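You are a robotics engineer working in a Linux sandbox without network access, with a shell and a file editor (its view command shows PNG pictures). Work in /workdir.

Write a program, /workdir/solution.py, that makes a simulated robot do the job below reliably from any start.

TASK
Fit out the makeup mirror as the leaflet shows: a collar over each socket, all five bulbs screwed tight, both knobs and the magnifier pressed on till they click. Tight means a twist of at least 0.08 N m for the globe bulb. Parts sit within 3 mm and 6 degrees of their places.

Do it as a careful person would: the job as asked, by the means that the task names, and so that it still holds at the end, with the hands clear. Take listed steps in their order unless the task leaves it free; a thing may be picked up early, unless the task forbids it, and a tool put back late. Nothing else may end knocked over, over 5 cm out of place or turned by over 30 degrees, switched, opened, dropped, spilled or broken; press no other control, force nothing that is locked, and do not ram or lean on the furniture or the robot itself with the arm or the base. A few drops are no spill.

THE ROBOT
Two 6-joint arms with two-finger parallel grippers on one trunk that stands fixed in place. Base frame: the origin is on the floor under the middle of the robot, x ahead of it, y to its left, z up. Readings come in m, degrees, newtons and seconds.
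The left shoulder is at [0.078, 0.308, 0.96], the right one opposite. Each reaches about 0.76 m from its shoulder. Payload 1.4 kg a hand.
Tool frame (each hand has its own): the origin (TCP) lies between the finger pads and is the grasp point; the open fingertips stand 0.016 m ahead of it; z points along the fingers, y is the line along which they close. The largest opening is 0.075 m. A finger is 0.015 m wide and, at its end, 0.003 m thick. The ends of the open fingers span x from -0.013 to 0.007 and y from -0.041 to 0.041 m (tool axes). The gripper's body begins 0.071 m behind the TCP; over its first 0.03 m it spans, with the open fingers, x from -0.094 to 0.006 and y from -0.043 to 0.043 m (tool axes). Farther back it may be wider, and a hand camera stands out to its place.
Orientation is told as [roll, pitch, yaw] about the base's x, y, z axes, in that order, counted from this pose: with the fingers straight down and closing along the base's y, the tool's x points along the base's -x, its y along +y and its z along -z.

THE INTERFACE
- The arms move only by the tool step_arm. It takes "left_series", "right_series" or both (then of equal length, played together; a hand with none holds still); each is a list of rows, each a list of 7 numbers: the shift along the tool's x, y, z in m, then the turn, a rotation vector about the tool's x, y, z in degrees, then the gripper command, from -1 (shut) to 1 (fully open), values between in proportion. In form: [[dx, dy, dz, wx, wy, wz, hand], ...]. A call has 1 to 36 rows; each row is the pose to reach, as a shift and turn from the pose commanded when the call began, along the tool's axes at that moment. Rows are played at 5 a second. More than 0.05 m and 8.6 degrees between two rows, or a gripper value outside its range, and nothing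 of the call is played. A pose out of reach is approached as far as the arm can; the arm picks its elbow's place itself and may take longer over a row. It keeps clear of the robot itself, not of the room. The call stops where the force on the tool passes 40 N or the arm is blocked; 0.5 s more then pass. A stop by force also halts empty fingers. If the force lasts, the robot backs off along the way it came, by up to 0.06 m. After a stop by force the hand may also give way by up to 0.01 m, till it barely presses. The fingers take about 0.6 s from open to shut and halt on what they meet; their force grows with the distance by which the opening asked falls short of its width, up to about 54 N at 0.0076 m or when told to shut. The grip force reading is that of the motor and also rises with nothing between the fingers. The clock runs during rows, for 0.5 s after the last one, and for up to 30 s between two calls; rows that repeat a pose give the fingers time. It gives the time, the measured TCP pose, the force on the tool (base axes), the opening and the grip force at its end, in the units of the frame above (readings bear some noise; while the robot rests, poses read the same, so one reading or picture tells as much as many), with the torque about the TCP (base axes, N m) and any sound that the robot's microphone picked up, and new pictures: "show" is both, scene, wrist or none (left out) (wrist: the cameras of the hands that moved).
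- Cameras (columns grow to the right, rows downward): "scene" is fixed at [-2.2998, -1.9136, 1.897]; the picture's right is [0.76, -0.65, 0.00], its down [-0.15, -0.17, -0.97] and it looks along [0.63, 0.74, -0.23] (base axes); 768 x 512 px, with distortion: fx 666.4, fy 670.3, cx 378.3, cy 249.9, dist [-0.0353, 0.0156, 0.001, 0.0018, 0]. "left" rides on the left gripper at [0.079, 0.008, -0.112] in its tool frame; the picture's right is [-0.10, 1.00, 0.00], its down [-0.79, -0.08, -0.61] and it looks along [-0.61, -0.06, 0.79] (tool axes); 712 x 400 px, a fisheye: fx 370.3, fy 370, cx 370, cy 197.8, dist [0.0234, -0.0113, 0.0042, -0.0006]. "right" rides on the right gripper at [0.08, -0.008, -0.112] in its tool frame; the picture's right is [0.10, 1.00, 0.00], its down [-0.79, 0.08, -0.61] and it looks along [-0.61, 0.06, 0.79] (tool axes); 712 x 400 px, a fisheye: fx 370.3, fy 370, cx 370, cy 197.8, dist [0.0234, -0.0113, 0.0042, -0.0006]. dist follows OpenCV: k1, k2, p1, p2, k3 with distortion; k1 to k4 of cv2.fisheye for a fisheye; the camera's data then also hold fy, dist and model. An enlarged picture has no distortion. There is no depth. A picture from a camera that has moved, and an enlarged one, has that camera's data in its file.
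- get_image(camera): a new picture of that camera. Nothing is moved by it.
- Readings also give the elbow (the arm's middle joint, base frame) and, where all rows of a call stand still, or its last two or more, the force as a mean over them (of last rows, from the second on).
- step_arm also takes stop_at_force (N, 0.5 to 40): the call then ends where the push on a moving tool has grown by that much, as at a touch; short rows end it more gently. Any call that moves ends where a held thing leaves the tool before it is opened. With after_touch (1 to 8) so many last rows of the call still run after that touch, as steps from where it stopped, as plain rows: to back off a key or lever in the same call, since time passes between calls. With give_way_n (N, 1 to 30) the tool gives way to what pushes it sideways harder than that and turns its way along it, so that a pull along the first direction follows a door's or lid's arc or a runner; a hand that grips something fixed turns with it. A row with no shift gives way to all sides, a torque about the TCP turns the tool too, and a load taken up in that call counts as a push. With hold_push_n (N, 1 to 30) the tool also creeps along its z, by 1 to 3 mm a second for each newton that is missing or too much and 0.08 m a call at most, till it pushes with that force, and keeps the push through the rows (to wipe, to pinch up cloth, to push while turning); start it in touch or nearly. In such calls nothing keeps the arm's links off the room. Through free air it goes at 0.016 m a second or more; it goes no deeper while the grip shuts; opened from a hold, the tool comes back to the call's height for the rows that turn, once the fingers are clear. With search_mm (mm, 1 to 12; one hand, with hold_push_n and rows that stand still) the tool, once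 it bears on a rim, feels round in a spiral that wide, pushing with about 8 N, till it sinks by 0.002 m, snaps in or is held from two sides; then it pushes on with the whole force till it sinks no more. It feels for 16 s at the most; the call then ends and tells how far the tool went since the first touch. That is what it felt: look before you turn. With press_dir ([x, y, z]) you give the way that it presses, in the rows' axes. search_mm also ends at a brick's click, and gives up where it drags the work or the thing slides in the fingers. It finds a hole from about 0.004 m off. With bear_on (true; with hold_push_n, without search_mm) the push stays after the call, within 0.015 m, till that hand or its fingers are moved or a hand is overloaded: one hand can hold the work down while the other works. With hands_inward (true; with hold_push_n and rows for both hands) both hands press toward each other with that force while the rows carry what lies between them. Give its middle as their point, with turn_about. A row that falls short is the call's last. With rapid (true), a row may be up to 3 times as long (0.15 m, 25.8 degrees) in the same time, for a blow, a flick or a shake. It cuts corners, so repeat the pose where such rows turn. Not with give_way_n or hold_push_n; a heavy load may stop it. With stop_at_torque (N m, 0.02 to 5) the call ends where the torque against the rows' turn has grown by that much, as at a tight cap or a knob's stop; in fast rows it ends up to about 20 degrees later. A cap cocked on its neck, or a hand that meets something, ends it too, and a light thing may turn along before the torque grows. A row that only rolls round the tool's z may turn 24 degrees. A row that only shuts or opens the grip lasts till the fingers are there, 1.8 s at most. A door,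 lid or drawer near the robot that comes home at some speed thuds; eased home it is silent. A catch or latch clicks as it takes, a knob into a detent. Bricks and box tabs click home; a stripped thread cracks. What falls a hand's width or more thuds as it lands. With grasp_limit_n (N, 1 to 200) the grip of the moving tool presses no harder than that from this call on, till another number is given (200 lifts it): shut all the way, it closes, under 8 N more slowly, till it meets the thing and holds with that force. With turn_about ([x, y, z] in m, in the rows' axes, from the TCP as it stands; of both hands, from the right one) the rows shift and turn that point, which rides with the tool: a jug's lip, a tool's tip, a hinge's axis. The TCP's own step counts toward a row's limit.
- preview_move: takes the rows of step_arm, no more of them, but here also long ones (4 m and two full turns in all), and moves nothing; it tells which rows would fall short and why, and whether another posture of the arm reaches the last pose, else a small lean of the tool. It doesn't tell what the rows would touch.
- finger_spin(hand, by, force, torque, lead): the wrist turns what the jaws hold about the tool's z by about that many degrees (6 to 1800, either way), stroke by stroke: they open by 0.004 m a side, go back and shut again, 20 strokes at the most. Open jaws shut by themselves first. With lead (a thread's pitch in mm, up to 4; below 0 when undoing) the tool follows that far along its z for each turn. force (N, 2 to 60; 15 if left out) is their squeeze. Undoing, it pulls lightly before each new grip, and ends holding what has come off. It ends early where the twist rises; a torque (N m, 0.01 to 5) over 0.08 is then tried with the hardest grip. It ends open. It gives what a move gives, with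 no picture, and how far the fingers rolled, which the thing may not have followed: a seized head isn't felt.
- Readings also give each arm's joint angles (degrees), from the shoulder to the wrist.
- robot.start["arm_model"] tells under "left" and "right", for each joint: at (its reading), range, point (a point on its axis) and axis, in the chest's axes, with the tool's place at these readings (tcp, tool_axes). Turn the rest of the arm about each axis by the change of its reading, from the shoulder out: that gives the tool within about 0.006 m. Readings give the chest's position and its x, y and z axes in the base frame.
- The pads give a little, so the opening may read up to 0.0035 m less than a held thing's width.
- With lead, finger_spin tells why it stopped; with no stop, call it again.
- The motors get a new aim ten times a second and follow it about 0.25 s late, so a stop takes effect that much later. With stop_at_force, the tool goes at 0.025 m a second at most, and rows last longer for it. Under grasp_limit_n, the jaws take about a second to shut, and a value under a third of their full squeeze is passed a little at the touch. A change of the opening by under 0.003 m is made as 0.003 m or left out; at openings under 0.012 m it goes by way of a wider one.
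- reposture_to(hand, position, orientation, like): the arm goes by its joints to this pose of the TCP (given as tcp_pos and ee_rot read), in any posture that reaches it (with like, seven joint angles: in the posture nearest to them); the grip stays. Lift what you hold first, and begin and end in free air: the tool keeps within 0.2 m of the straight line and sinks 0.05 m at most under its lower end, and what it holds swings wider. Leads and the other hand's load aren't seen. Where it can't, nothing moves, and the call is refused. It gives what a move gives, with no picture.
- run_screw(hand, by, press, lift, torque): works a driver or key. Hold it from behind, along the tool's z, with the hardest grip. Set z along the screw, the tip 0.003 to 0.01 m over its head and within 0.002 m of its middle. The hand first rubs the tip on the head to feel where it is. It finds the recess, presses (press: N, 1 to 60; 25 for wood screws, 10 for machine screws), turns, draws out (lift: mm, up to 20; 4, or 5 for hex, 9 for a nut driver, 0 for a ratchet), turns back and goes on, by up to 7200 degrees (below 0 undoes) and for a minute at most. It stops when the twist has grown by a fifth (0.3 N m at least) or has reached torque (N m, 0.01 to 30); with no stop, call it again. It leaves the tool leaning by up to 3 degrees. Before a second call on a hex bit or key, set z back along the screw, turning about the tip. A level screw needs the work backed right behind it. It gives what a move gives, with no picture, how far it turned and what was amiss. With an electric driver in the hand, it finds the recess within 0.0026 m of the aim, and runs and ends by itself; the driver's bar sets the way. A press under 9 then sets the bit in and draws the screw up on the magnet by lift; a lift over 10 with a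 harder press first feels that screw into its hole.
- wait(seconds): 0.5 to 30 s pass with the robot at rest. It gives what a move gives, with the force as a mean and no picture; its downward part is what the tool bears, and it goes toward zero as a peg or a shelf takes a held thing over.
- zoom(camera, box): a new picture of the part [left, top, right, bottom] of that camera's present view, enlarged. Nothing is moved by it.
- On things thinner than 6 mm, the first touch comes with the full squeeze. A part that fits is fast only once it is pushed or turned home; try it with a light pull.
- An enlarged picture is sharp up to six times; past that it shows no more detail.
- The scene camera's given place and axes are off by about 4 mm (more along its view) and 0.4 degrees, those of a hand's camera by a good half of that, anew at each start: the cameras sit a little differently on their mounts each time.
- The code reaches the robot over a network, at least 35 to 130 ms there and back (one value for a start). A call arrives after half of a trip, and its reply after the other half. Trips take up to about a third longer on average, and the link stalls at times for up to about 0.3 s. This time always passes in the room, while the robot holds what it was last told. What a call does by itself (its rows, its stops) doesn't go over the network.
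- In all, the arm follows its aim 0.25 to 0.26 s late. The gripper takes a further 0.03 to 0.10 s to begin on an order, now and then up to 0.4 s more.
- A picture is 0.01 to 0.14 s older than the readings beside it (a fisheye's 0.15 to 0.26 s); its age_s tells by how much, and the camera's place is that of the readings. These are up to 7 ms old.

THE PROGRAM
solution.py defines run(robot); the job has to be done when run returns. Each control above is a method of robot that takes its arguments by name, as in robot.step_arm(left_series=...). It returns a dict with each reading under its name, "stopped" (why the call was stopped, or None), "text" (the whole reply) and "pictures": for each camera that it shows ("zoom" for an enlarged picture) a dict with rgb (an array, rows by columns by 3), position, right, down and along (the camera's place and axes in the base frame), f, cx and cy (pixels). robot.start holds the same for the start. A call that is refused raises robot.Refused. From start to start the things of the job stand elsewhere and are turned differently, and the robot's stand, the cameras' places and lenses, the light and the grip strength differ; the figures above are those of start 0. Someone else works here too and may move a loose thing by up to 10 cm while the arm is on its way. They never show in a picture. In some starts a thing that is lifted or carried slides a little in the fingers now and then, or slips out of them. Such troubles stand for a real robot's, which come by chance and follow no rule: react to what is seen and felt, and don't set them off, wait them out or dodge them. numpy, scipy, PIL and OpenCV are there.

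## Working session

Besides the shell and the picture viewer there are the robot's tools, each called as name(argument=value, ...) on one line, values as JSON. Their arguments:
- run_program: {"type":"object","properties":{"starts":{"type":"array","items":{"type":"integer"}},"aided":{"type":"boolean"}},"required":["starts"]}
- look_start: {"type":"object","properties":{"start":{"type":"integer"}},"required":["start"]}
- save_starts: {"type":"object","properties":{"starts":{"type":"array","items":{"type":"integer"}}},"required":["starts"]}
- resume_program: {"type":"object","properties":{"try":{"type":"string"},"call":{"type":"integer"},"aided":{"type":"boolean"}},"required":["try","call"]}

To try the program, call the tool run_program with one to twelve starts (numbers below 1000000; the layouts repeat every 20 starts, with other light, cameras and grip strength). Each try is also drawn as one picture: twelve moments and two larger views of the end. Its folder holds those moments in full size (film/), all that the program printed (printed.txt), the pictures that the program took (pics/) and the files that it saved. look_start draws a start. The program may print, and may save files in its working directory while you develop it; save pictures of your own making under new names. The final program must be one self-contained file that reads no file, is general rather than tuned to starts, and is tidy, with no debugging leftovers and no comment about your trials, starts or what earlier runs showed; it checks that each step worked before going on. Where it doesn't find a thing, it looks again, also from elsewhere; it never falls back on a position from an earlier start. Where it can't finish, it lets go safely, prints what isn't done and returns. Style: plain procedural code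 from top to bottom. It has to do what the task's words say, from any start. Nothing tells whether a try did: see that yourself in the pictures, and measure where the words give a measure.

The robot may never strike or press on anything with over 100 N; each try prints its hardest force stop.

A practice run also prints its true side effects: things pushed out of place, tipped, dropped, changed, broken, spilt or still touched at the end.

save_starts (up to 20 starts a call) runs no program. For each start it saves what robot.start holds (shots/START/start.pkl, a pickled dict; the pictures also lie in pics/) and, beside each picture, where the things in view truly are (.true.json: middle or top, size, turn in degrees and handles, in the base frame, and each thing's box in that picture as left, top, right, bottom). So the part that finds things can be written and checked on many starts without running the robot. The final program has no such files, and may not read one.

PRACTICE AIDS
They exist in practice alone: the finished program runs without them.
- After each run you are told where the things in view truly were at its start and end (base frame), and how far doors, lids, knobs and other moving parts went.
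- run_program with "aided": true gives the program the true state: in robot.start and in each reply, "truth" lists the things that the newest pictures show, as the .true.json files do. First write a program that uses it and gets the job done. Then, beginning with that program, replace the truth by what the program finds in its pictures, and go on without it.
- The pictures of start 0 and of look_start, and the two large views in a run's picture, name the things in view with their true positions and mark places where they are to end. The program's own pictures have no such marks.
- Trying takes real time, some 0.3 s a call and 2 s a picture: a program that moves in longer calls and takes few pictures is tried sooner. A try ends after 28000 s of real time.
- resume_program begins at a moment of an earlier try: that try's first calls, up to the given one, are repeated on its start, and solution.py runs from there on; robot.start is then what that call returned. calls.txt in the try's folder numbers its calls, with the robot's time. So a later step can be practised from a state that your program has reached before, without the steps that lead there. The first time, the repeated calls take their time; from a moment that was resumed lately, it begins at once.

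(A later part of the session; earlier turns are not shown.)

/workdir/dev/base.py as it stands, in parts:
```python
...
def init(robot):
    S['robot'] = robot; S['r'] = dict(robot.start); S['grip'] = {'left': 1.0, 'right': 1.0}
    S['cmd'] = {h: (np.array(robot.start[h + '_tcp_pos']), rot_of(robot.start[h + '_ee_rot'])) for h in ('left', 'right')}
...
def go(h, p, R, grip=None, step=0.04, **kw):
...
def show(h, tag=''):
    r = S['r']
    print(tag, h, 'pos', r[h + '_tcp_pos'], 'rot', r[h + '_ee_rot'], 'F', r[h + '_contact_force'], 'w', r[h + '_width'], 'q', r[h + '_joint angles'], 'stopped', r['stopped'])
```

run_program(starts=[0], aided=true)

```text
start 0: the program ran to its end; ended at 10 s after 7 calls; force stops 0; side effects: none; picture: runs/003_start0/film.png
truly, at the start (base frame, m): makeup mirror frame middle [0.64, -0.01, 0.769], turned -90.0 degrees; bulb collar middle [0.475, 0.17, 0.755], turned -90.0 degrees; bulb collar middle [0.475, 0.24, 0.755], turned -90.0 degrees; bulb collar middle [0.545, 0.24, 0.755], turned -90.0 degrees; bulb collar middle [0.475, 0.31, 0.755], turned -90.0 degrees; bulb collar middle [0.545, 0.17, 0.755], turned -90.0 degrees; globe bulb middle [0.478, -0.196, 0.784], turned -90.0 degrees; globe bulb middle [0.478, -0.26, 0.784], turned -90.0 degrees; globe bulb middle [0.478, -0.324, 0.784], turned -90.0 degrees; globe bulb middle [0.542, -0.228, 0.784], turned -90.0 degrees; globe bulb middle [0.542, -0.292, 0.784], turned -90.0 degrees; dimmer knob middle [0.475, -0.395, 0.757], turned -90.0 degrees; dimmer knob middle [0.535, -0.395, 0.757], turned -90.0 degrees; round magnifier middle [0.55, 0.32, 0.757], turned -90.0 degrees; bulb holder middle [0.51, -0.26, 0.758], turned -90.0 degrees
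truly, at the end (base frame, m): makeup mirror frame middle [0.64, -0.01, 0.769], turned -90.0 degrees; bulb collar middle [0.475, 0.17, 0.755], turned -90.0 degrees; bulb collar middle [0.475, 0.24, 0.755], turned -90.0 degrees; bulb collar middle [0.545, 0.24, 0.755], turned -90.0 degrees; bulb collar middle [0.475, 0.31, 0.755], turned -90.0 degrees; bulb collar middle [0.545, 0.17, 0.755], turned -90.0 degrees; globe bulb middle [0.478, -0.196, 0.784], turned -90.0 degrees; globe bulb middle [0.478, -0.26, 0.784], turned -90.0 degrees; globe bulb middle [0.478, -0.324, 0.784], turned -90.0 degrees; globe bulb middle [0.542, -0.228, 0.784], turned -90.0 degrees; globe bulb middle [0.542, -0.292, 0.784], turned -90.0 degrees; dimmer knob middle [0.475, -0.395, 0.757], turned -90.0 degrees; dimmer knob middle [0.535, -0.395, 0.757], turned -90.0 degrees; round magnifier middle [0.55, 0.32, 0.757], turned -90.0 degrees; bulb holder middle [0.51, -0.26, 0.758], turned -90.0 degrees; blue felt board middle [0.615, -0.01, 0.744], turned -90.0 degrees
 -0.6, -0.1]
left_contact_force: [-3.2, 0.3, -1.1]
left_wrist_torque: [-0.03, -0.02, -0.01]
left_width: 0.075
left_grip_force: 0.2
left_joint angles: [5.0, 25.0, 0.0, 67.0, 87.4, 90.1, 4.9]
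left_elbow: [0.1909, 0.2879, 1.1991]
left hand out of reach, approached as far as the arm can: row 6 (row 6: joint 4 at its end (1 is at the shoulder); short by 0.039 m and 0.0 degrees)
right_tcp_pos: [0.2304, -0.4951, 0.9715]
right_ee_rot: [-0.7, 0.2, -0.2]
right_contact_force: [0.6, 0.2, 0.3]
right_wrist_torque: [0.01, -0.01, 0.02]
right_width: 0.075
right_grip_force: 0.0
right_joint angles: [-41.9, 3.6, 0.0, 102.9, 73.2, 90.7, -41.7]
right_elbow: [0.087, -0.324, 1.223]
left joints allow a turn about the tool's z of: [130.0, -110.0]
chest position: [-0.0, -0.0002, 0.96]
chest axes: [[1.0, -0.0001, 0.0], [0.0001, 1.0, 0.0], [0.0, 0.0, 1.0]]
dict_keys(['stopped', 'text', 't', 'left_tcp_pos', 'left_ee_rot', 'left_contact_force', 'left_wrist_torque', 'left_width', 'left_grip_force', 'left_joint angles', 'left_elbow', 'left hand out of reach, approached as far as the arm can', 'right_tcp_pos', 'right_ee_rot', 'right_contact_force', 'right_wrist_torque', 'right_width', 'right_grip_force', 'right_joint angles', 'right_elbow', "left joints allow a turn about the tool's z of", 'chest position', 'chest axes', 'truth', 'pictures'])
{'position': array([0.3147, 0.2754, 1.1214]), 'right': array([0.0997, 0.995 , 0.0026]), 'down': array([ 0.7793, -0.0798,  0.6217]), 'along': array([ 0.6187, -0.0599, -0.7832]), 'f': 370.3, 'cx': 370.0, 'cy': 197.8, 'fy': 370.0, 'dist': array([ 0.0234, -0.0113,  0.0042, -0.0006]), 'model': 'fisheye', 'age_s': 0.177}
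 left pos [0.3961, 0.262, 1.0007] rot [0.3, 1.3, 0.3] F [0.1, 0.5, -0.1] w 0.075 q [5.7, 26.8, 0.0, 66.8, 87.7, 90.2, 6.0] stopped None
1.70 times; it has an f, cx and cy of its own
{'position': array([0.3188, 0.2693, 1.1145]), 'right': array([0.0927, 0.9957, 0.0047]), 'down': array([ 0.8001, -0.0773,  0.595 ]), 'along': array([ 0.5928, -0.0513, -0.8038]), 'f': 629.2, 'cx': 343.9, 'cy': 556.3, 'age_s': 0.198} (712, 712, 3)
 left pos [0.4712, 0.2641, 1.0856] rot [0.0, -57.7, 0.2] F [3.7, -0.8, 2.7] w 0.075 q [7.0, -8.0, 0.0, 105.0, 25.5, 96.1, 3.9] stopped None
 left pos [0.3531, 0.5067, 0.9641] rot [0.3, -18.5, 0.1] F [-0.2, -0.4, -1.0] w 0.075 q [-36.1, 12.7, 0.0, 93.4, 58.6, 79.5, -34.6] stopped None
 right pos [0.5002, -0.2772, 0.9247] rot [0.2, -0.7, 0.3] F [4.6, -1.0, 1.2] w 0.075 q [2.7, 54.6, 0.0, 37.1, 87.6, 89.9, 2.4] stopped None
```

```bash
cd /workdir; ls runs/003_start0 runs/003_start0/pics; cat runs/003_start0/calls.txt | cut -c1-300; head -20 runs/003_start0/printed.txt
```

```text
runs/003_start0:
calls.txt
film
film.png
pics
printed.txt
solution.py

runs/003_start0/pics:
000_left.json
000_left.png
000_right.json
000_right.png
000_scene.json
000_scene.png
001_left.json
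001_left.png
002_left.json
002_left.png
003_zoom.json
003_zoom.png
004_left.json
004_left.png
006_zoom.json
006_zoom.png
007_left.json
007_left.png
008_right.json
008_right.png
1 1.8 s step_arm
2 2.6 s step_arm
3 2.7 s zoom
4 5.1 s step_arm
5 5.2 s zoom
6 7.4 s step_arm
7 9.9 s step_arm
dict_keys(['stopped', 'text', 't', 'left_tcp_pos', 'left_ee_rot', 'left_contact_force', 'left_wrist_torque', 'left_width', 'left_grip_force', 'left_joint angles', 'left_elbow', 'right_tcp_pos', 'right_ee_rot', 'right_contact_force', 'right_wrist_torque', 'right_width', 'right_grip_force', 'right_joint angles', 'right_elbow', 'chest position', 'chest axes', 'truth', 'pictures', 'arm_model'])
 left pos [0.3956, 0.267, 1.0099] rot [0.0, -0.6, -0.1] F [-3.2, 0.3, -1.1] w 0.075 q [5.0, 25.0, 0.0, 67.0, 87.4, 90.1, 4.9] stopped None
t: 1.8
left_tcp_pos: [0.3956, 0.267, 1.0099]
left_ee_rot: [0.0, -0.6, -0.1]
left_contact_force: [-3.2, 0.3, -1.1]
left_wrist_torque: [-0.03, -0.02, -0.01]
left_width: 0.075
left_grip_force: 0.2
left_joint angles: [5.0, 25.0, 0.0, 67.0, 87.4, 90.1, 4.9]
left_elbow: [0.1909, 0.2879, 1.1991]
left hand out of reach, approached as far as the arm can: row 6 (row 6: joint 4 at its end (1 is at the shoulder); short by 0.039 m and 0.0 degrees)
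right_tcp_pos: [0.2304, -0.4951, 0.9715]
right_ee_rot: [-0.7, 0.2, -0.2]
right_contact_force: [0.6, 0.2, 0.3]
right_wrist_torque: [0.01, -0.01, 0.02]
right_width: 0.075
right_grip_force: 0.0
right_joint angles: [-41.9, 3.6, 0.0, 102.9, 73.2, 90.7, -41.7]
right_elbow: [0.087, -0.324, 1.223]
```

View /workdir/runs/003_start0/film.png

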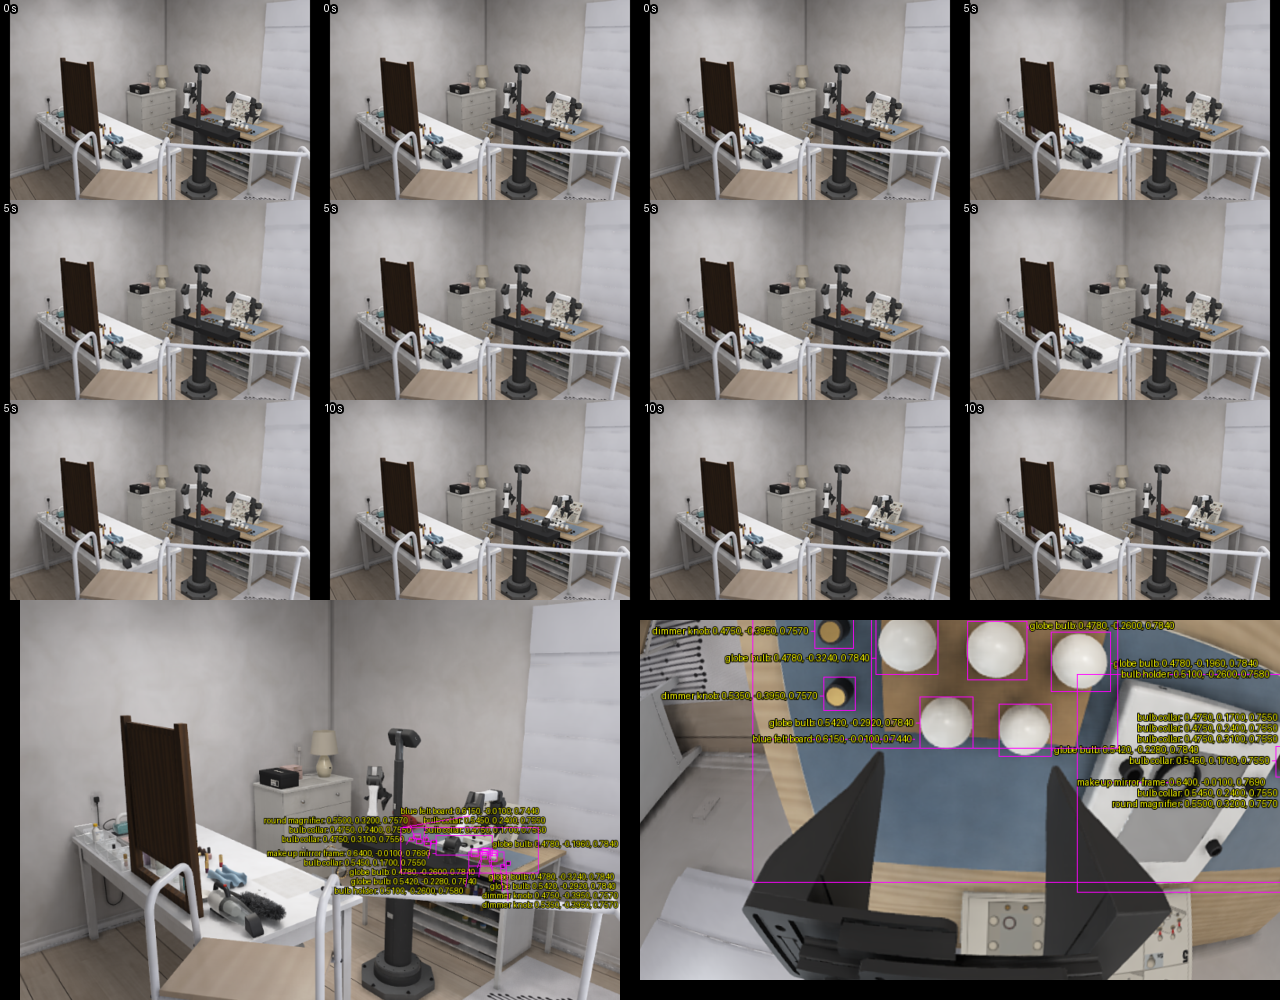

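```bash
cd /workdir; cat > dev/kin.py <<'EOF'
import numpy as np, pickle
from scipy.spatial.transform import Rotation as Rot
from scipy.optimize import least_squares
R0 = np.diag([-1.0, 1.0, -1.0])
def rot_of(e): return Rot.from_euler('xyz', e, degrees=True).as_matrix() @ R0
def euler_of(R): return Rot.from_matrix(R @ R0).as_euler('xyz', degrees=True)
st = pickle.load(open('/workdir/shots/0/start.pkl','rb'))
M = st['arm_model']; CH=np.array(st['chest position'])
IDX=[0,1,3,4,5,6]
def fk(h,q,M=M):
    m=M[h]; R=np.eye(3); t=np.zeros(3); pts=[];axs=[]
    for j,i in enumerate(IDX):
        a=np.array(m['axis'][i]); a/=np.linalg.norm(a); p=np.array(m['point'][i])
        pts.append(R@p+t+CH); axs.append(R@a)
        Rj=Rot.from_rotvec(a*np.radians(q[j]-m['at'][i])).as_matrix()
        t=t+R@(p-Rj@p); R=R@Rj
    return R@np.array(m['tcp'])+t+CH, R@np.array(m['tool_axes']).T, pts, axs
def ik(h,p,R,q0=None):
    lo=np.array([M[h]['range'][i][0] for i in IDX]);hi=np.array([M[h]['range'][i][1] for i in IDX])
    if q0 is None: q0=np.array([0,45,60,70,90,0.])
    def f(q):
        a,b,_,_=fk(h,q); return np.r_[(a-p)*1000, Rot.from_matrix(b@R.T).as_rotvec(degrees=True)*5]
    s=least_squares(f,np.clip(q0,lo+.1,hi-.1),bounds=(lo,hi))
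    return s.x, np.linalg.norm(s.fun)
if __name__=='__main__':
    np.set_printoptions(precision=1,suppress=True,linewidth=200)
    print(fk('left',[5.0, 25.0, 67.0, 87.4, 90.1, 4.9])[:2])
    for z in [0.76,0.80,0.85,0.9]:
        for yaw in [-90,-45,0,45,90,135]:
            xs=[x for x in np.arange(0.4,0.8,0.01) if ik('right',np.array([x,-0.3,z]),rot_of([0,0,yaw]))[1]<1]
            print(z,yaw,max(xs) if xs else None, ik('right',np.array([max(xs),-0.3,z]),rot_of([0,0,yaw]))[0] if xs else '')
EOF
python3 dev/kin.py
```

```text
(array([0.4, 0.3, 1. ]), array([[-1.,  0.,  0.],
       [ 0.,  1.,  0.],
       [-0.,  0., -1.]]))
0.76 -90 0.5900000000000002 [-4.7 79.7 25.6 74.7 90.  85.3]
0.76 -45 0.5600000000000002 [-3.3 79.9 25.2 74.9 90.  41.7]
0.76 0 0.5500000000000002 [ 0.  82.7 19.5 77.8 90.   0. ]
0.76 45 0.5600000000000002 [  3.4  79.8  25.4  74.8  90.  -41.6]
0.76 90 0.5900000000000002 [  4.8  79.6  25.8  74.6  90.  -85.2]
0.76 135 None 
0.8 -90 0.5800000000000002 [-4.8 71.1 33.9 75.1 90.  85.2]
0.8 -45 0.5500000000000002 [-3.4 71.2 33.7 75.2 90.  41.6]
0.8 0 0.5400000000000001 [ 0.  72.5 31.1 76.5 90.   0. ]
0.8 45 0.5500000000000002 [  3.4  71.1  33.8  75.1  90.  -41.6]
0.8 90 0.5800000000000002 [  4.9  71.   34.   75.   90.  -85.1]
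0.8 135 None 
0.85 -90 0.5700000000000002 [-4.9 65.7 33.1 81.2 90.  85.1]
0.85 -45 0.5400000000000001 [-3.5 65.8 32.9 81.3 90.  41.5]
0.85 0 0.5300000000000001 [ 0.  67.2 30.2 82.6 90.   0. ]
0.85 45 0.5400000000000001 [  3.5  65.8  33.   81.3  90.  -41.5]
0.85 90 0.5700000000000002 [  4.9  65.7  33.2  81.2  90.  -85.1]
0.85 135 None 
0.9 -90 0.5500000000000002 [-5.1 57.6 37.4 85.1 90.  84.9]
0.9 -45 0.5200000000000001 [-3.6 57.6 37.3 85.1 90.  41.4]
0.9 0 0.5100000000000001 [ 0.  58.6 35.3 86.1 90.   0. ]
0.9 45 0.5200000000000001 [  3.6  57.6  37.3  85.1  90.  -41.4]
0.9 90 0.5500000000000002 [  5.1  57.5  37.5  85.   90.  -84.9]
0.9 135 None 
```

View /workdir/runs/003_start0/pics/001_left.png

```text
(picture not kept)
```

```bash
cd /workdir; cat > dev/t1.py <<'EOF'
from kin import *
np.set_printoptions(precision=1,suppress=True,linewidth=200)
for p,e in [([0.5,0.0,0.95],[0,-15,0]),([0.55,0.0,0.93],[0,-20,0]),([0.62,0.0,0.95],[0,-35,0]),([0.62,0.0,0.95],[-15,-35,0]),([0.62,0.0,0.95],[0,-35,-25]),([0.6,0.0,0.9],[0,-25,-25]),([0.4,0.2,0.92],[0,0,0]),([0.45,0.0,0.9],[0,0,0])]:
    print(p,e,ik('left',np.array(p),rot_of(e)))
EOF
cd dev; python3 t1.py; cd ..
cat dev/base.py > solution.py; cat >> solution.py <<'EOF'
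def run(robot):
    init(robot)
    r = go('left', [0.4, 0.2, 0.92], rot_of([0, 0, 0]), show='wrist'); show('left')
    r = go('left', [0.43, 0.0, 0.9], rot_of([0, 0, 0]), show='wrist'); show('left')
    r = robot.zoom(camera='left', box=[270, 0, 470, 200])
    r = go('left', [0.55, 0.0, 0.93], rot_of([0, -20, 0]), show='wrist'); show('left')
    r = go('left', [0.6, 0.0, 0.97], rot_of([0, -40, 0]), show='wrist'); show('left')
    r = robot.zoom(camera='left', box=[230, 0, 510, 280])
    r = go('left', [0.6, 0.0, 1.02], rot_of([0, -50, 0]), show='wrist'); show('left')
    r = robot.zoom(camera='left', box=[200, 0, 540, 200])
EOF
```

```text
[0.5, 0.0, 0.95] [0, -15, 0] (array([34.3, 64.2, 13.8, 86.3, 98.3, 33.2]), np.float64(25.20272367240355))
[0.55, 0.0, 0.93] [0, -20, 0] (array([ 32.2,  67.4,  13.8,  77.2, 100.4,  30.3]), np.float64(34.399044120460694))
[0.62, 0.0, 0.95] [0, -35, 0] (array([ 30.8,  67.8,  13.8,  62.1, 106.9,  25. ]), np.float64(38.96594253523311))
[0.62, 0.0, 0.95] [-15, -35, 0] (array([27. , 67.8, 13.8, 58.3, 91.2, 21.9]), np.float64(18.78624377168644))
[0.62, 0.0, 0.95] [0, -35, -25] (array([28.5, 67.7, 13.8, 59.7, 92. ,  2.8]), np.float64(30.027394372222968))
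[0.6, 0.0, 0.9] [0, -25, -25] (array([29.2, 71.7, 13.8, 64.8, 91.8,  3.8]), np.float64(36.65734870015846))
[0.4, 0.2, 0.92] [0, 0, 0] (array([14.6, 28.6, 82.3, 69.1, 90. , 14.6]), np.float64(1.462710891925202e-13))
[0.45, 0.0, 0.9] [0, 0, 0] (array([34.6, 64.7, 24.6, 88. , 89.9, 34.8]), np.float64(19.766446837979043))
```

run_program(starts=[0], aided=true)

```text
start 0: the program ran to its end; ended at 7 s after 8 calls; force stops 0; side effects: none; picture: runs/004_start0/film.png
truly, at the start (base frame, m): makeup mirror frame middle [0.64, -0.01, 0.769], turned -90.0 degrees; bulb collar middle [0.475, 0.17, 0.755], turned -90.0 degrees; bulb collar middle [0.475, 0.24, 0.755], turned -90.0 degrees; bulb collar middle [0.545, 0.24, 0.755], turned -90.0 degrees; bulb collar middle [0.475, 0.31, 0.755], turned -90.0 degrees; bulb collar middle [0.545, 0.17, 0.755], turned -90.0 degrees; globe bulb middle [0.478, -0.196, 0.784], turned -90.0 degrees; globe bulb middle [0.478, -0.26, 0.784], turned -90.0 degrees; globe bulb middle [0.478, -0.324, 0.784], turned -90.0 degrees; globe bulb middle [0.542, -0.228, 0.784], turned -90.0 degrees; globe bulb middle [0.542, -0.292, 0.784], turned -90.0 degrees; dimmer knob middle [0.475, -0.395, 0.757], turned -90.0 degrees; dimmer knob middle [0.535, -0.395, 0.757], turned -90.0 degrees; round magnifier middle [0.55, 0.32, 0.757], turned -90.0 degrees; bulb holder middle [0.51, -0.26, 0.758], turned -90.0 degrees
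truly, at the end (base frame, m): makeup mirror frame middle [0.64, -0.01, 0.769], turned -90.0 degrees; bulb collar middle [0.475, 0.17, 0.755], turned -90.0 degrees; bulb collar middle [0.475, 0.24, 0.755], turned -90.0 degrees; bulb collar middle [0.545, 0.24, 0.755], turned -90.0 degrees; bulb collar middle [0.475, 0.31, 0.755], turned -90.0 degrees; bulb collar middle [0.545, 0.17, 0.755], turned -90.0 degrees; globe bulb middle [0.478, -0.196, 0.784], turned -90.0 degrees; globe bulb middle [0.478, -0.26, 0.784], turned -90.0 degrees; globe bulb middle [0.478, -0.324, 0.784], turned -90.0 degrees; globe bulb middle [0.542, -0.228, 0.784], turned -90.0 degrees; globe bulb middle [0.542, -0.292, 0.784], turned -90.0 degrees; dimmer knob middle [0.475, -0.395, 0.757], turned -90.0 degrees; dimmer knob middle [0.535, -0.395, 0.757], turned -90.0 degrees; round magnifier middle [0.55, 0.32, 0.757], turned -90.0 degrees; blue felt board middle [0.615, -0.01, 0.744], turned -90.0 degrees; bulb holder middle [0.51, -0.26, 0.758], turned -90.0 degrees
 left pos [0.3974, 0.1994, 0.9234] rot [0.0, 0.2, -0.2] F [-1.7, 0.8, 0.8] w 0.075 q [14.7, 28.2, 0.0, 82.1, 69.9, 89.9, 14.5] stopped None
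 left pos [0.4275, 0.0202, 0.9108] rot [-1.0, -0.9, -0.3] F [2.0, -0.6, 1.3] w 0.075 q [34.1, 59.1, 0.0, 31.9, 87.7, 89.6, 33.8] stopped None
 left pos [0.4345, 0.0213, 0.909] rot [-0.5, -2.1, 0.0] F [-1.9, 1.6, -0.2] w 0.075 q [33.9, 60.1, 0.0, 30.0, 87.8, 90.7, 33.9] stopped None
 left pos [0.4948, 0.0205, 0.9223] rot [-0.5, -21.6, 0.2] F [-2.3, 0.7, -2.1] w 0.075 q [33.8, 51.5, 0.0, 43.3, 66.7, 101.5, 32.1] stopped None
 left pos [0.5112, 0.0252, 0.9704] rot [-0.1, -31.6, 0.4] F [5.3, -5.1, 2.5] w 0.075 q [34.4, 45.1, 0.0, 46.2, 61.9, 107.3, 30.6] stopped None
```

```bash
cd /workdir; ls runs/004_start0/pics/*.png; cat > dev/mont.py <<'EOF'
import sys, cv2, numpy as np
def mont(files,out,cols=2,w=None,rot=False):
    ims=[cv2.imread(f) if isinstance(f,str) else f for f in files]
    if rot: ims=[cv2.rotate(i,cv2.ROTATE_180) for i in ims]
    if w: ims=[cv2.resize(i,(w,int(i.shape[0]*w/i.shape[1])),interpolation=cv2.INTER_AREA if w<i.shape[1] else cv2.INTER_CUBIC) for i in ims]
    H=max(i.shape[0] for i in ims);W=max(i.shape[1] for i in ims)
    rows=(len(ims)+cols-1)//cols
    o=np.zeros((rows*H,cols*W,3),np.uint8)
    for k,i in enumerate(ims): o[k//cols*H:k//cols*H+i.shape[0],k%cols*W:k%cols*W+i.shape[1]]=i
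    cv2.imwrite(out,o)
if __name__=='__main__':
    import argparse
    a=argparse.ArgumentParser();a.add_argument('files',nargs='+');a.add_argument('-o',default='/workdir/pics/m.png');a.add_argument('-c',type=int,default=2);a.add_argument('-w',type=int);a.add_argument('-r',action='store_true')
    a=a.parse_args();mont(a.files,a.o,a.c,a.w,a.r)
EOF
python3 dev/mont.py runs/004_start0/pics/00[1-9]_left.png -r -o pics/m1.png; python3 dev/mont.py runs/004_start0/pics/*zoom.png -r -o pics/m2.png
```

```text
runs/004_start0/pics/000_left.png
runs/004_start0/pics/000_right.png
runs/004_start0/pics/000_scene.png
runs/004_start0/pics/001_left.png
runs/004_start0/pics/002_left.png
runs/004_start0/pics/003_zoom.png
runs/004_start0/pics/004_left.png
runs/004_start0/pics/005_left.png
runs/004_start0/pics/007_zoom.png
runs/004_start0/pics/008_left.png
runs/004_start0/pics/009_zoom.png
```

View /workdir/pics/m1.png

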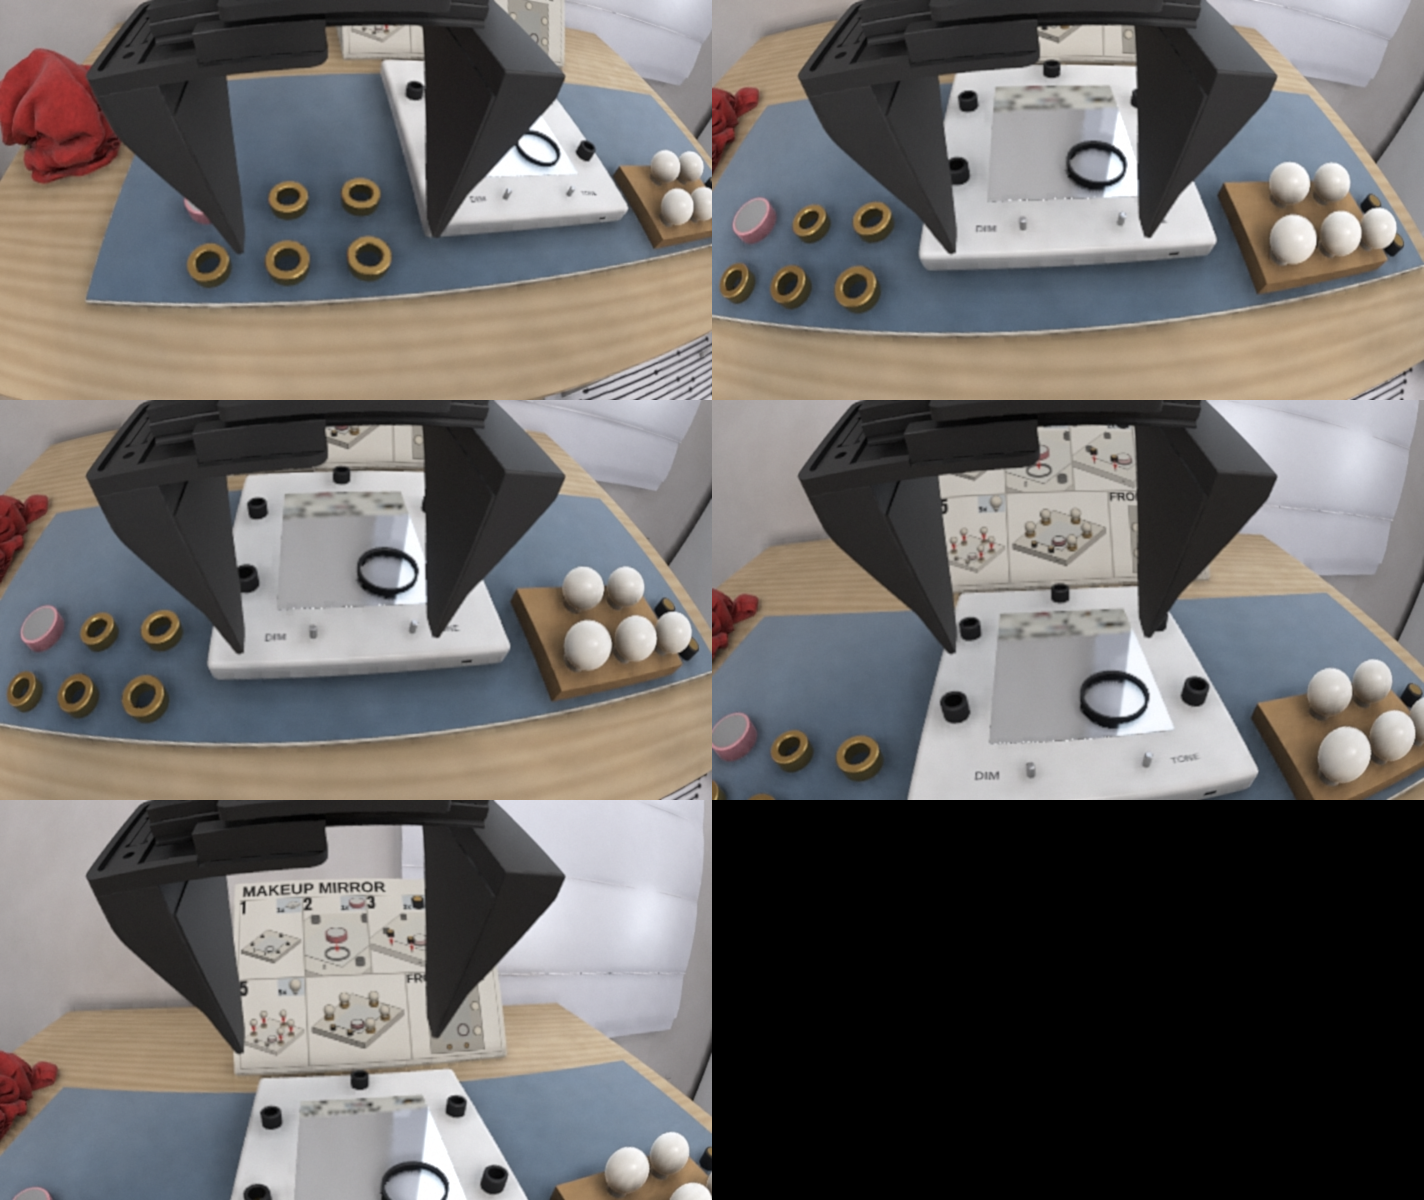

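View /workdir/pics/m2.png

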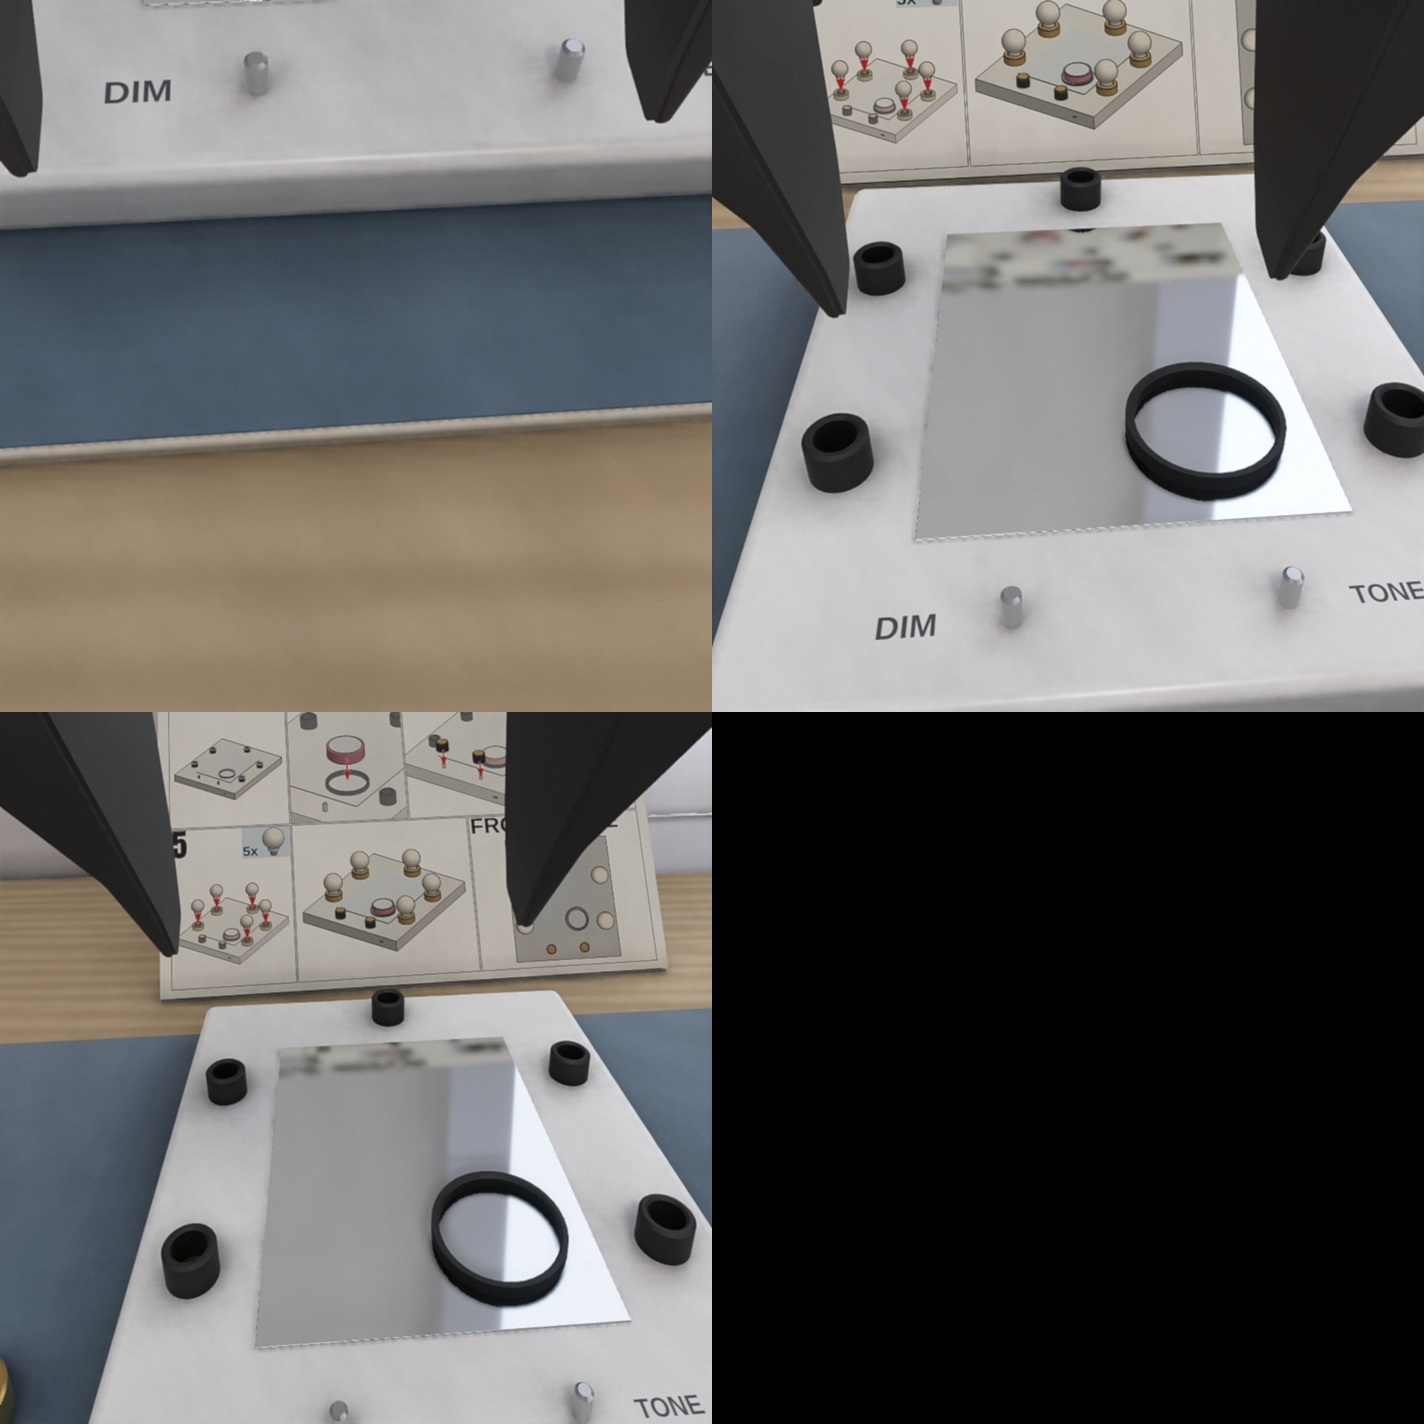

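```bash
cd /workdir; cat > dev/t1.py <<'EOF'
from kin import *
np.set_printoptions(precision=1,suppress=True,linewidth=200)
for p,e in [([0.6,0.1,1.0],[0,-50,-20]),([0.62,0.05,0.97],[0,-55,-20]),([0.62,0.1,0.97],[0,-55,-35]),([0.58,0.09,0.85],[0,-20,-20]),([0.61,0.09,0.80],[0,-20,-20]),([0.61,0.09,0.78],[0,-25,-20]),([0.3,0.1,0.92],[0,15,0])]:
    print(p,e,ik('left',np.array(p),rot_of(e)))
EOF
cd dev; python3 t1.py; cd ..
cat dev/base.py > solution.py; cat >> solution.py <<'EOF'
def run(robot):
    init(robot)
    r = go('left', [0.3, 0.1, 0.95], rot_of([0, 15, 0]), show='wrist'); show('left')
    r = go('left', [0.6, 0.1, 1.0], rot_of([0, -50, -20]), show='wrist'); show('left')
    r = robot.zoom(camera='left', box=[270, 100, 490, 320])
    r = go('left', [0.62, 0.1, 0.97], rot_of([0, -55, -35]), show='wrist'); show('left')
    r = robot.zoom(camera='left', box=[270, 100, 490, 320])
    r = go('left', [0.5, 0.1, 0.9], rot_of([0, -20, -20]), show='wrist'); show('left')
    r = go('left', [0.58, 0.09, 0.85], rot_of([0, -20, -20]), show='wrist'); show('left')
    print(r['truth'])
EOF
```

```text
[0.6, 0.1, 1.0] [0, -50, -20] (array([20.4, 34.1, 67.5, 28.4, 90.3,  0.2]), np.float64(2.44309237598985e-12))
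[0.62, 0.05, 0.97] [0, -55, -20] (array([24.9, 40.2, 67.6, 17.3, 94. ,  2.8]), np.float64(3.5110697580959245e-13))
[0.62, 0.1, 0.97] [0, -55, -35] (array([ 16.2,  36.8,  72.9,  16.8,  74.7, -11.1]), np.float64(2.2978716028041224e-13))
[0.58, 0.09, 0.85] [0, -20, -20] (array([22. , 75.3, 13.8, 70.9, 90.7,  1.9]), np.float64(0.4054690481346676))
[0.61, 0.09, 0.8] [0, -20, -20] (array([20.9, 81.3, 13.8, 63.2, 90.3,  0.8]), np.float64(13.508834847496692))
[0.61, 0.09, 0.78] [0, -25, -20] (array([20.9, 75. , 31.4, 48.6, 90.4,  0.8]), np.float64(9.404776207689097e-13))
[0.3, 0.1, 0.92] [0, 15, 0] (array([31.5, 29.7, 85. , 78.2, 82.2, 30.7]), np.float64(4.245928005154757e-13))
```

run_program(starts=[1], aided=true)

```text
start 1: the program ran to its end; ended at 9 s after 7 calls; force stops 0; side effects: none; picture: runs/005_start1/film.png
truly, at the start (base frame, m): makeup mirror frame middle [0.64, -0.01, 0.769], turned -90.0 degrees; bulb collar middle [0.475, 0.17, 0.755], turned -90.0 degrees; bulb collar middle [0.475, 0.24, 0.755], turned -90.0 degrees; bulb collar middle [0.545, 0.24, 0.755], turned -90.0 degrees; bulb collar middle [0.475, 0.31, 0.755], turned -90.0 degrees; bulb collar middle [0.545, 0.17, 0.755], turned -90.0 degrees; globe bulb middle [0.478, -0.196, 0.784], turned -90.0 degrees; globe bulb middle [0.478, -0.26, 0.784], turned -90.0 degrees; globe bulb middle [0.478, -0.324, 0.784], turned -90.0 degrees; globe bulb middle [0.542, -0.228, 0.784], turned -90.0 degrees; globe bulb middle [0.542, -0.292, 0.784], turned -90.0 degrees; dimmer knob middle [0.475, -0.395, 0.757], turned -90.0 degrees; dimmer knob middle [0.535, -0.395, 0.757], turned -90.0 degrees; round magnifier middle [0.55, 0.32, 0.757], turned -90.0 degrees;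 bulb holder middle [0.51, -0.26, 0.758], turned -90.0 degrees
truly, at the end (base frame, m): makeup mirror frame middle [0.64, -0.01, 0.769], turned -90.0 degrees; bulb collar middle [0.475, 0.17, 0.755], turned -90.0 degrees; bulb collar middle [0.475, 0.24, 0.755], turned -90.0 degrees; bulb collar middle [0.545, 0.24, 0.755], turned -90.0 degrees; bulb collar middle [0.475, 0.31, 0.755], turned -90.0 degrees; bulb collar middle [0.545, 0.17, 0.755], turned -90.0 degrees; globe bulb middle [0.478, -0.196, 0.784], turned -90.0 degrees; globe bulb middle [0.478, -0.26, 0.784], turned -90.0 degrees; globe bulb middle [0.478, -0.324, 0.784], turned -90.0 degrees; globe bulb middle [0.542, -0.228, 0.784], turned -90.0 degrees; globe bulb middle [0.542, -0.292, 0.784], turned -90.0 degrees; dimmer knob middle [0.475, -0.395, 0.757], turned -90.0 degrees; dimmer knob middle [0.535, -0.395, 0.757], turned -90.0 degrees; round magnifier middle [0.55, 0.32, 0.757], turned -90.0 degrees; blue felt board middle [0.615, -0.01, 0.744], turned -90.0 degrees; leaflet middle [0.948, 0.111, 0.873], turned -81.0 degrees
 0.0749 q [24.5, 40.5, 0.0, 67.2, 52.1, 91.3, 4.1] stopped None
 left pos [0.5757, 0.0872, 0.8442] rot [0.1, -19.1, -19.9] F [0.4, 0.3, 0.2] w 0.0749 q [22.5, 75.6, 0.0, 14.5, 70.9, 90.9, 2.5] stopped None
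[{'name': 'makeup mirror frame', 'centre': [0.64, -0.01, 0.769], 'size': [0.25, 0.29, 0.042], 'yaw': -90.0, 'tilt': 0, 'foot_top_z': [0.748, 0.79]}, {'name': 'bulb collar', 'centre': [0.475, 0.17, 0.755], 'size': [0.038, 0.038, 0.015], 'yaw': -90.0, 'tilt': 0, 'foot_top_z': [0.748, 0.763]}, {'name': 'bulb collar', 'centre': [0.475, 0.24, 0.755], 'size': [0.038, 0.038, 0.015], 'yaw': -90.0, 'tilt': 0, 'foot_top_z': [0.748, 0.763]}, {'name': 'bulb collar', 'centre': [0.545, 0.24, 0.755], 'size': [0.038, 0.038, 0.015], 'yaw': -90.0, 'tilt': 0, 'foot_top_z': [0.748, 0.763]}, {'name': 'bulb collar', 'centre': [0.475, 0.31, 0.755], 'size': [0.038, 0.038, 0.015], 'yaw': -90.0, 'tilt': 0, 'foot_top_z': [0.748, 0.763]}, {'name': 'bulb collar', 'centre': [0.545, 0.17, 0.755], 'size': [0.038, 0.038, 0.015], 'yaw': -90.0, 'tilt': 0, 'foot_top_z': [0.748, 0.763]}, {'name': 'globe bulb', 'centre': [0.478, -0.196, 0.784], 'size': [0.042, 0.042, 0.06], 'yaw': -90.0, 'tilt': 0, 'foot_top_z': [0.754, 0.814]}, {'name': 'globe bulb', 'centre': [0.478, -0.26, 0.784], 'size': [0.042, 0.042, 0.06], 'yaw': -90.0, 'tilt': 0, 'foot_top_z': [0.754, 0.814]}, {'name': 'globe bulb', 'centre': [0.478, -0.324, 0.784], 'size': [0.042, 0.042, 0.06], 'yaw': -90.0, 'tilt': 0, 'foot_top_z': [0.754, 0.814]}, {'name': 'globe bulb', 'centre': [0.542, -0.228, 0.784], 'size': [0.042, 0.042, 0.06], 'yaw': -90.0, 'tilt': 0, 'foot_top_z': [0.754, 0.814]}, {'name': 'globe bulb', 'centre': [0.542, -0.292, 0.784], 'size': [0.042, 0.042, 0.06], 'yaw': -90.0, 'tilt': 0, 'foot_top_z': [0.754, 0.814]}, {'name': 'dimmer knob', 'centre': [0.475, -0.395, 0.757], 'size': [0.024, 0.024, 0.018], 'yaw': -90.0, 'tilt': 0, 'foot_top_z': [0.748, 0.766]}, {'name': 'dimmer knob', 'centre': [0.535, -0.395, 0.757], 'size': [0.024, 0.024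, 0.018], 'yaw': -90.0, 'tilt': 0, 'foot_top_z': [0.748, 0.766]}, {'name': 'round magnifier', 'centre': [0.55, 0.32, 0.757], 'size': [0.05, 0.05, 0.017], 'yaw': -90.0, 'tilt': 0, 'foot_top_z': [0.748, 0.765]}, {'name': 'blue felt board', 'centre': [0.615, -0.01, 0.744], 'size': [0.9, 0.35, 0.008], 'yaw': -90.0, 'tilt': 0, 'foot_top_z': [0.74, 0.748]}, {'name': 'leaflet', 'centre': [0.948, 0.111, 0.873], 'size': [0.42, 0.193, 0.265], 'yaw': -81.0, 'tilt': 0, 'foot_top_z': [0.74, 1.005]}]
```

```bash
cd /workdir; python3 dev/mont.py runs/005_start1/pics/00[1-9]_left.png -r -o pics/m1.png; python3 dev/mont.py runs/005_start1/pics/*zoom.png -r -o pics/m2.png
```

```text
(no output)
```

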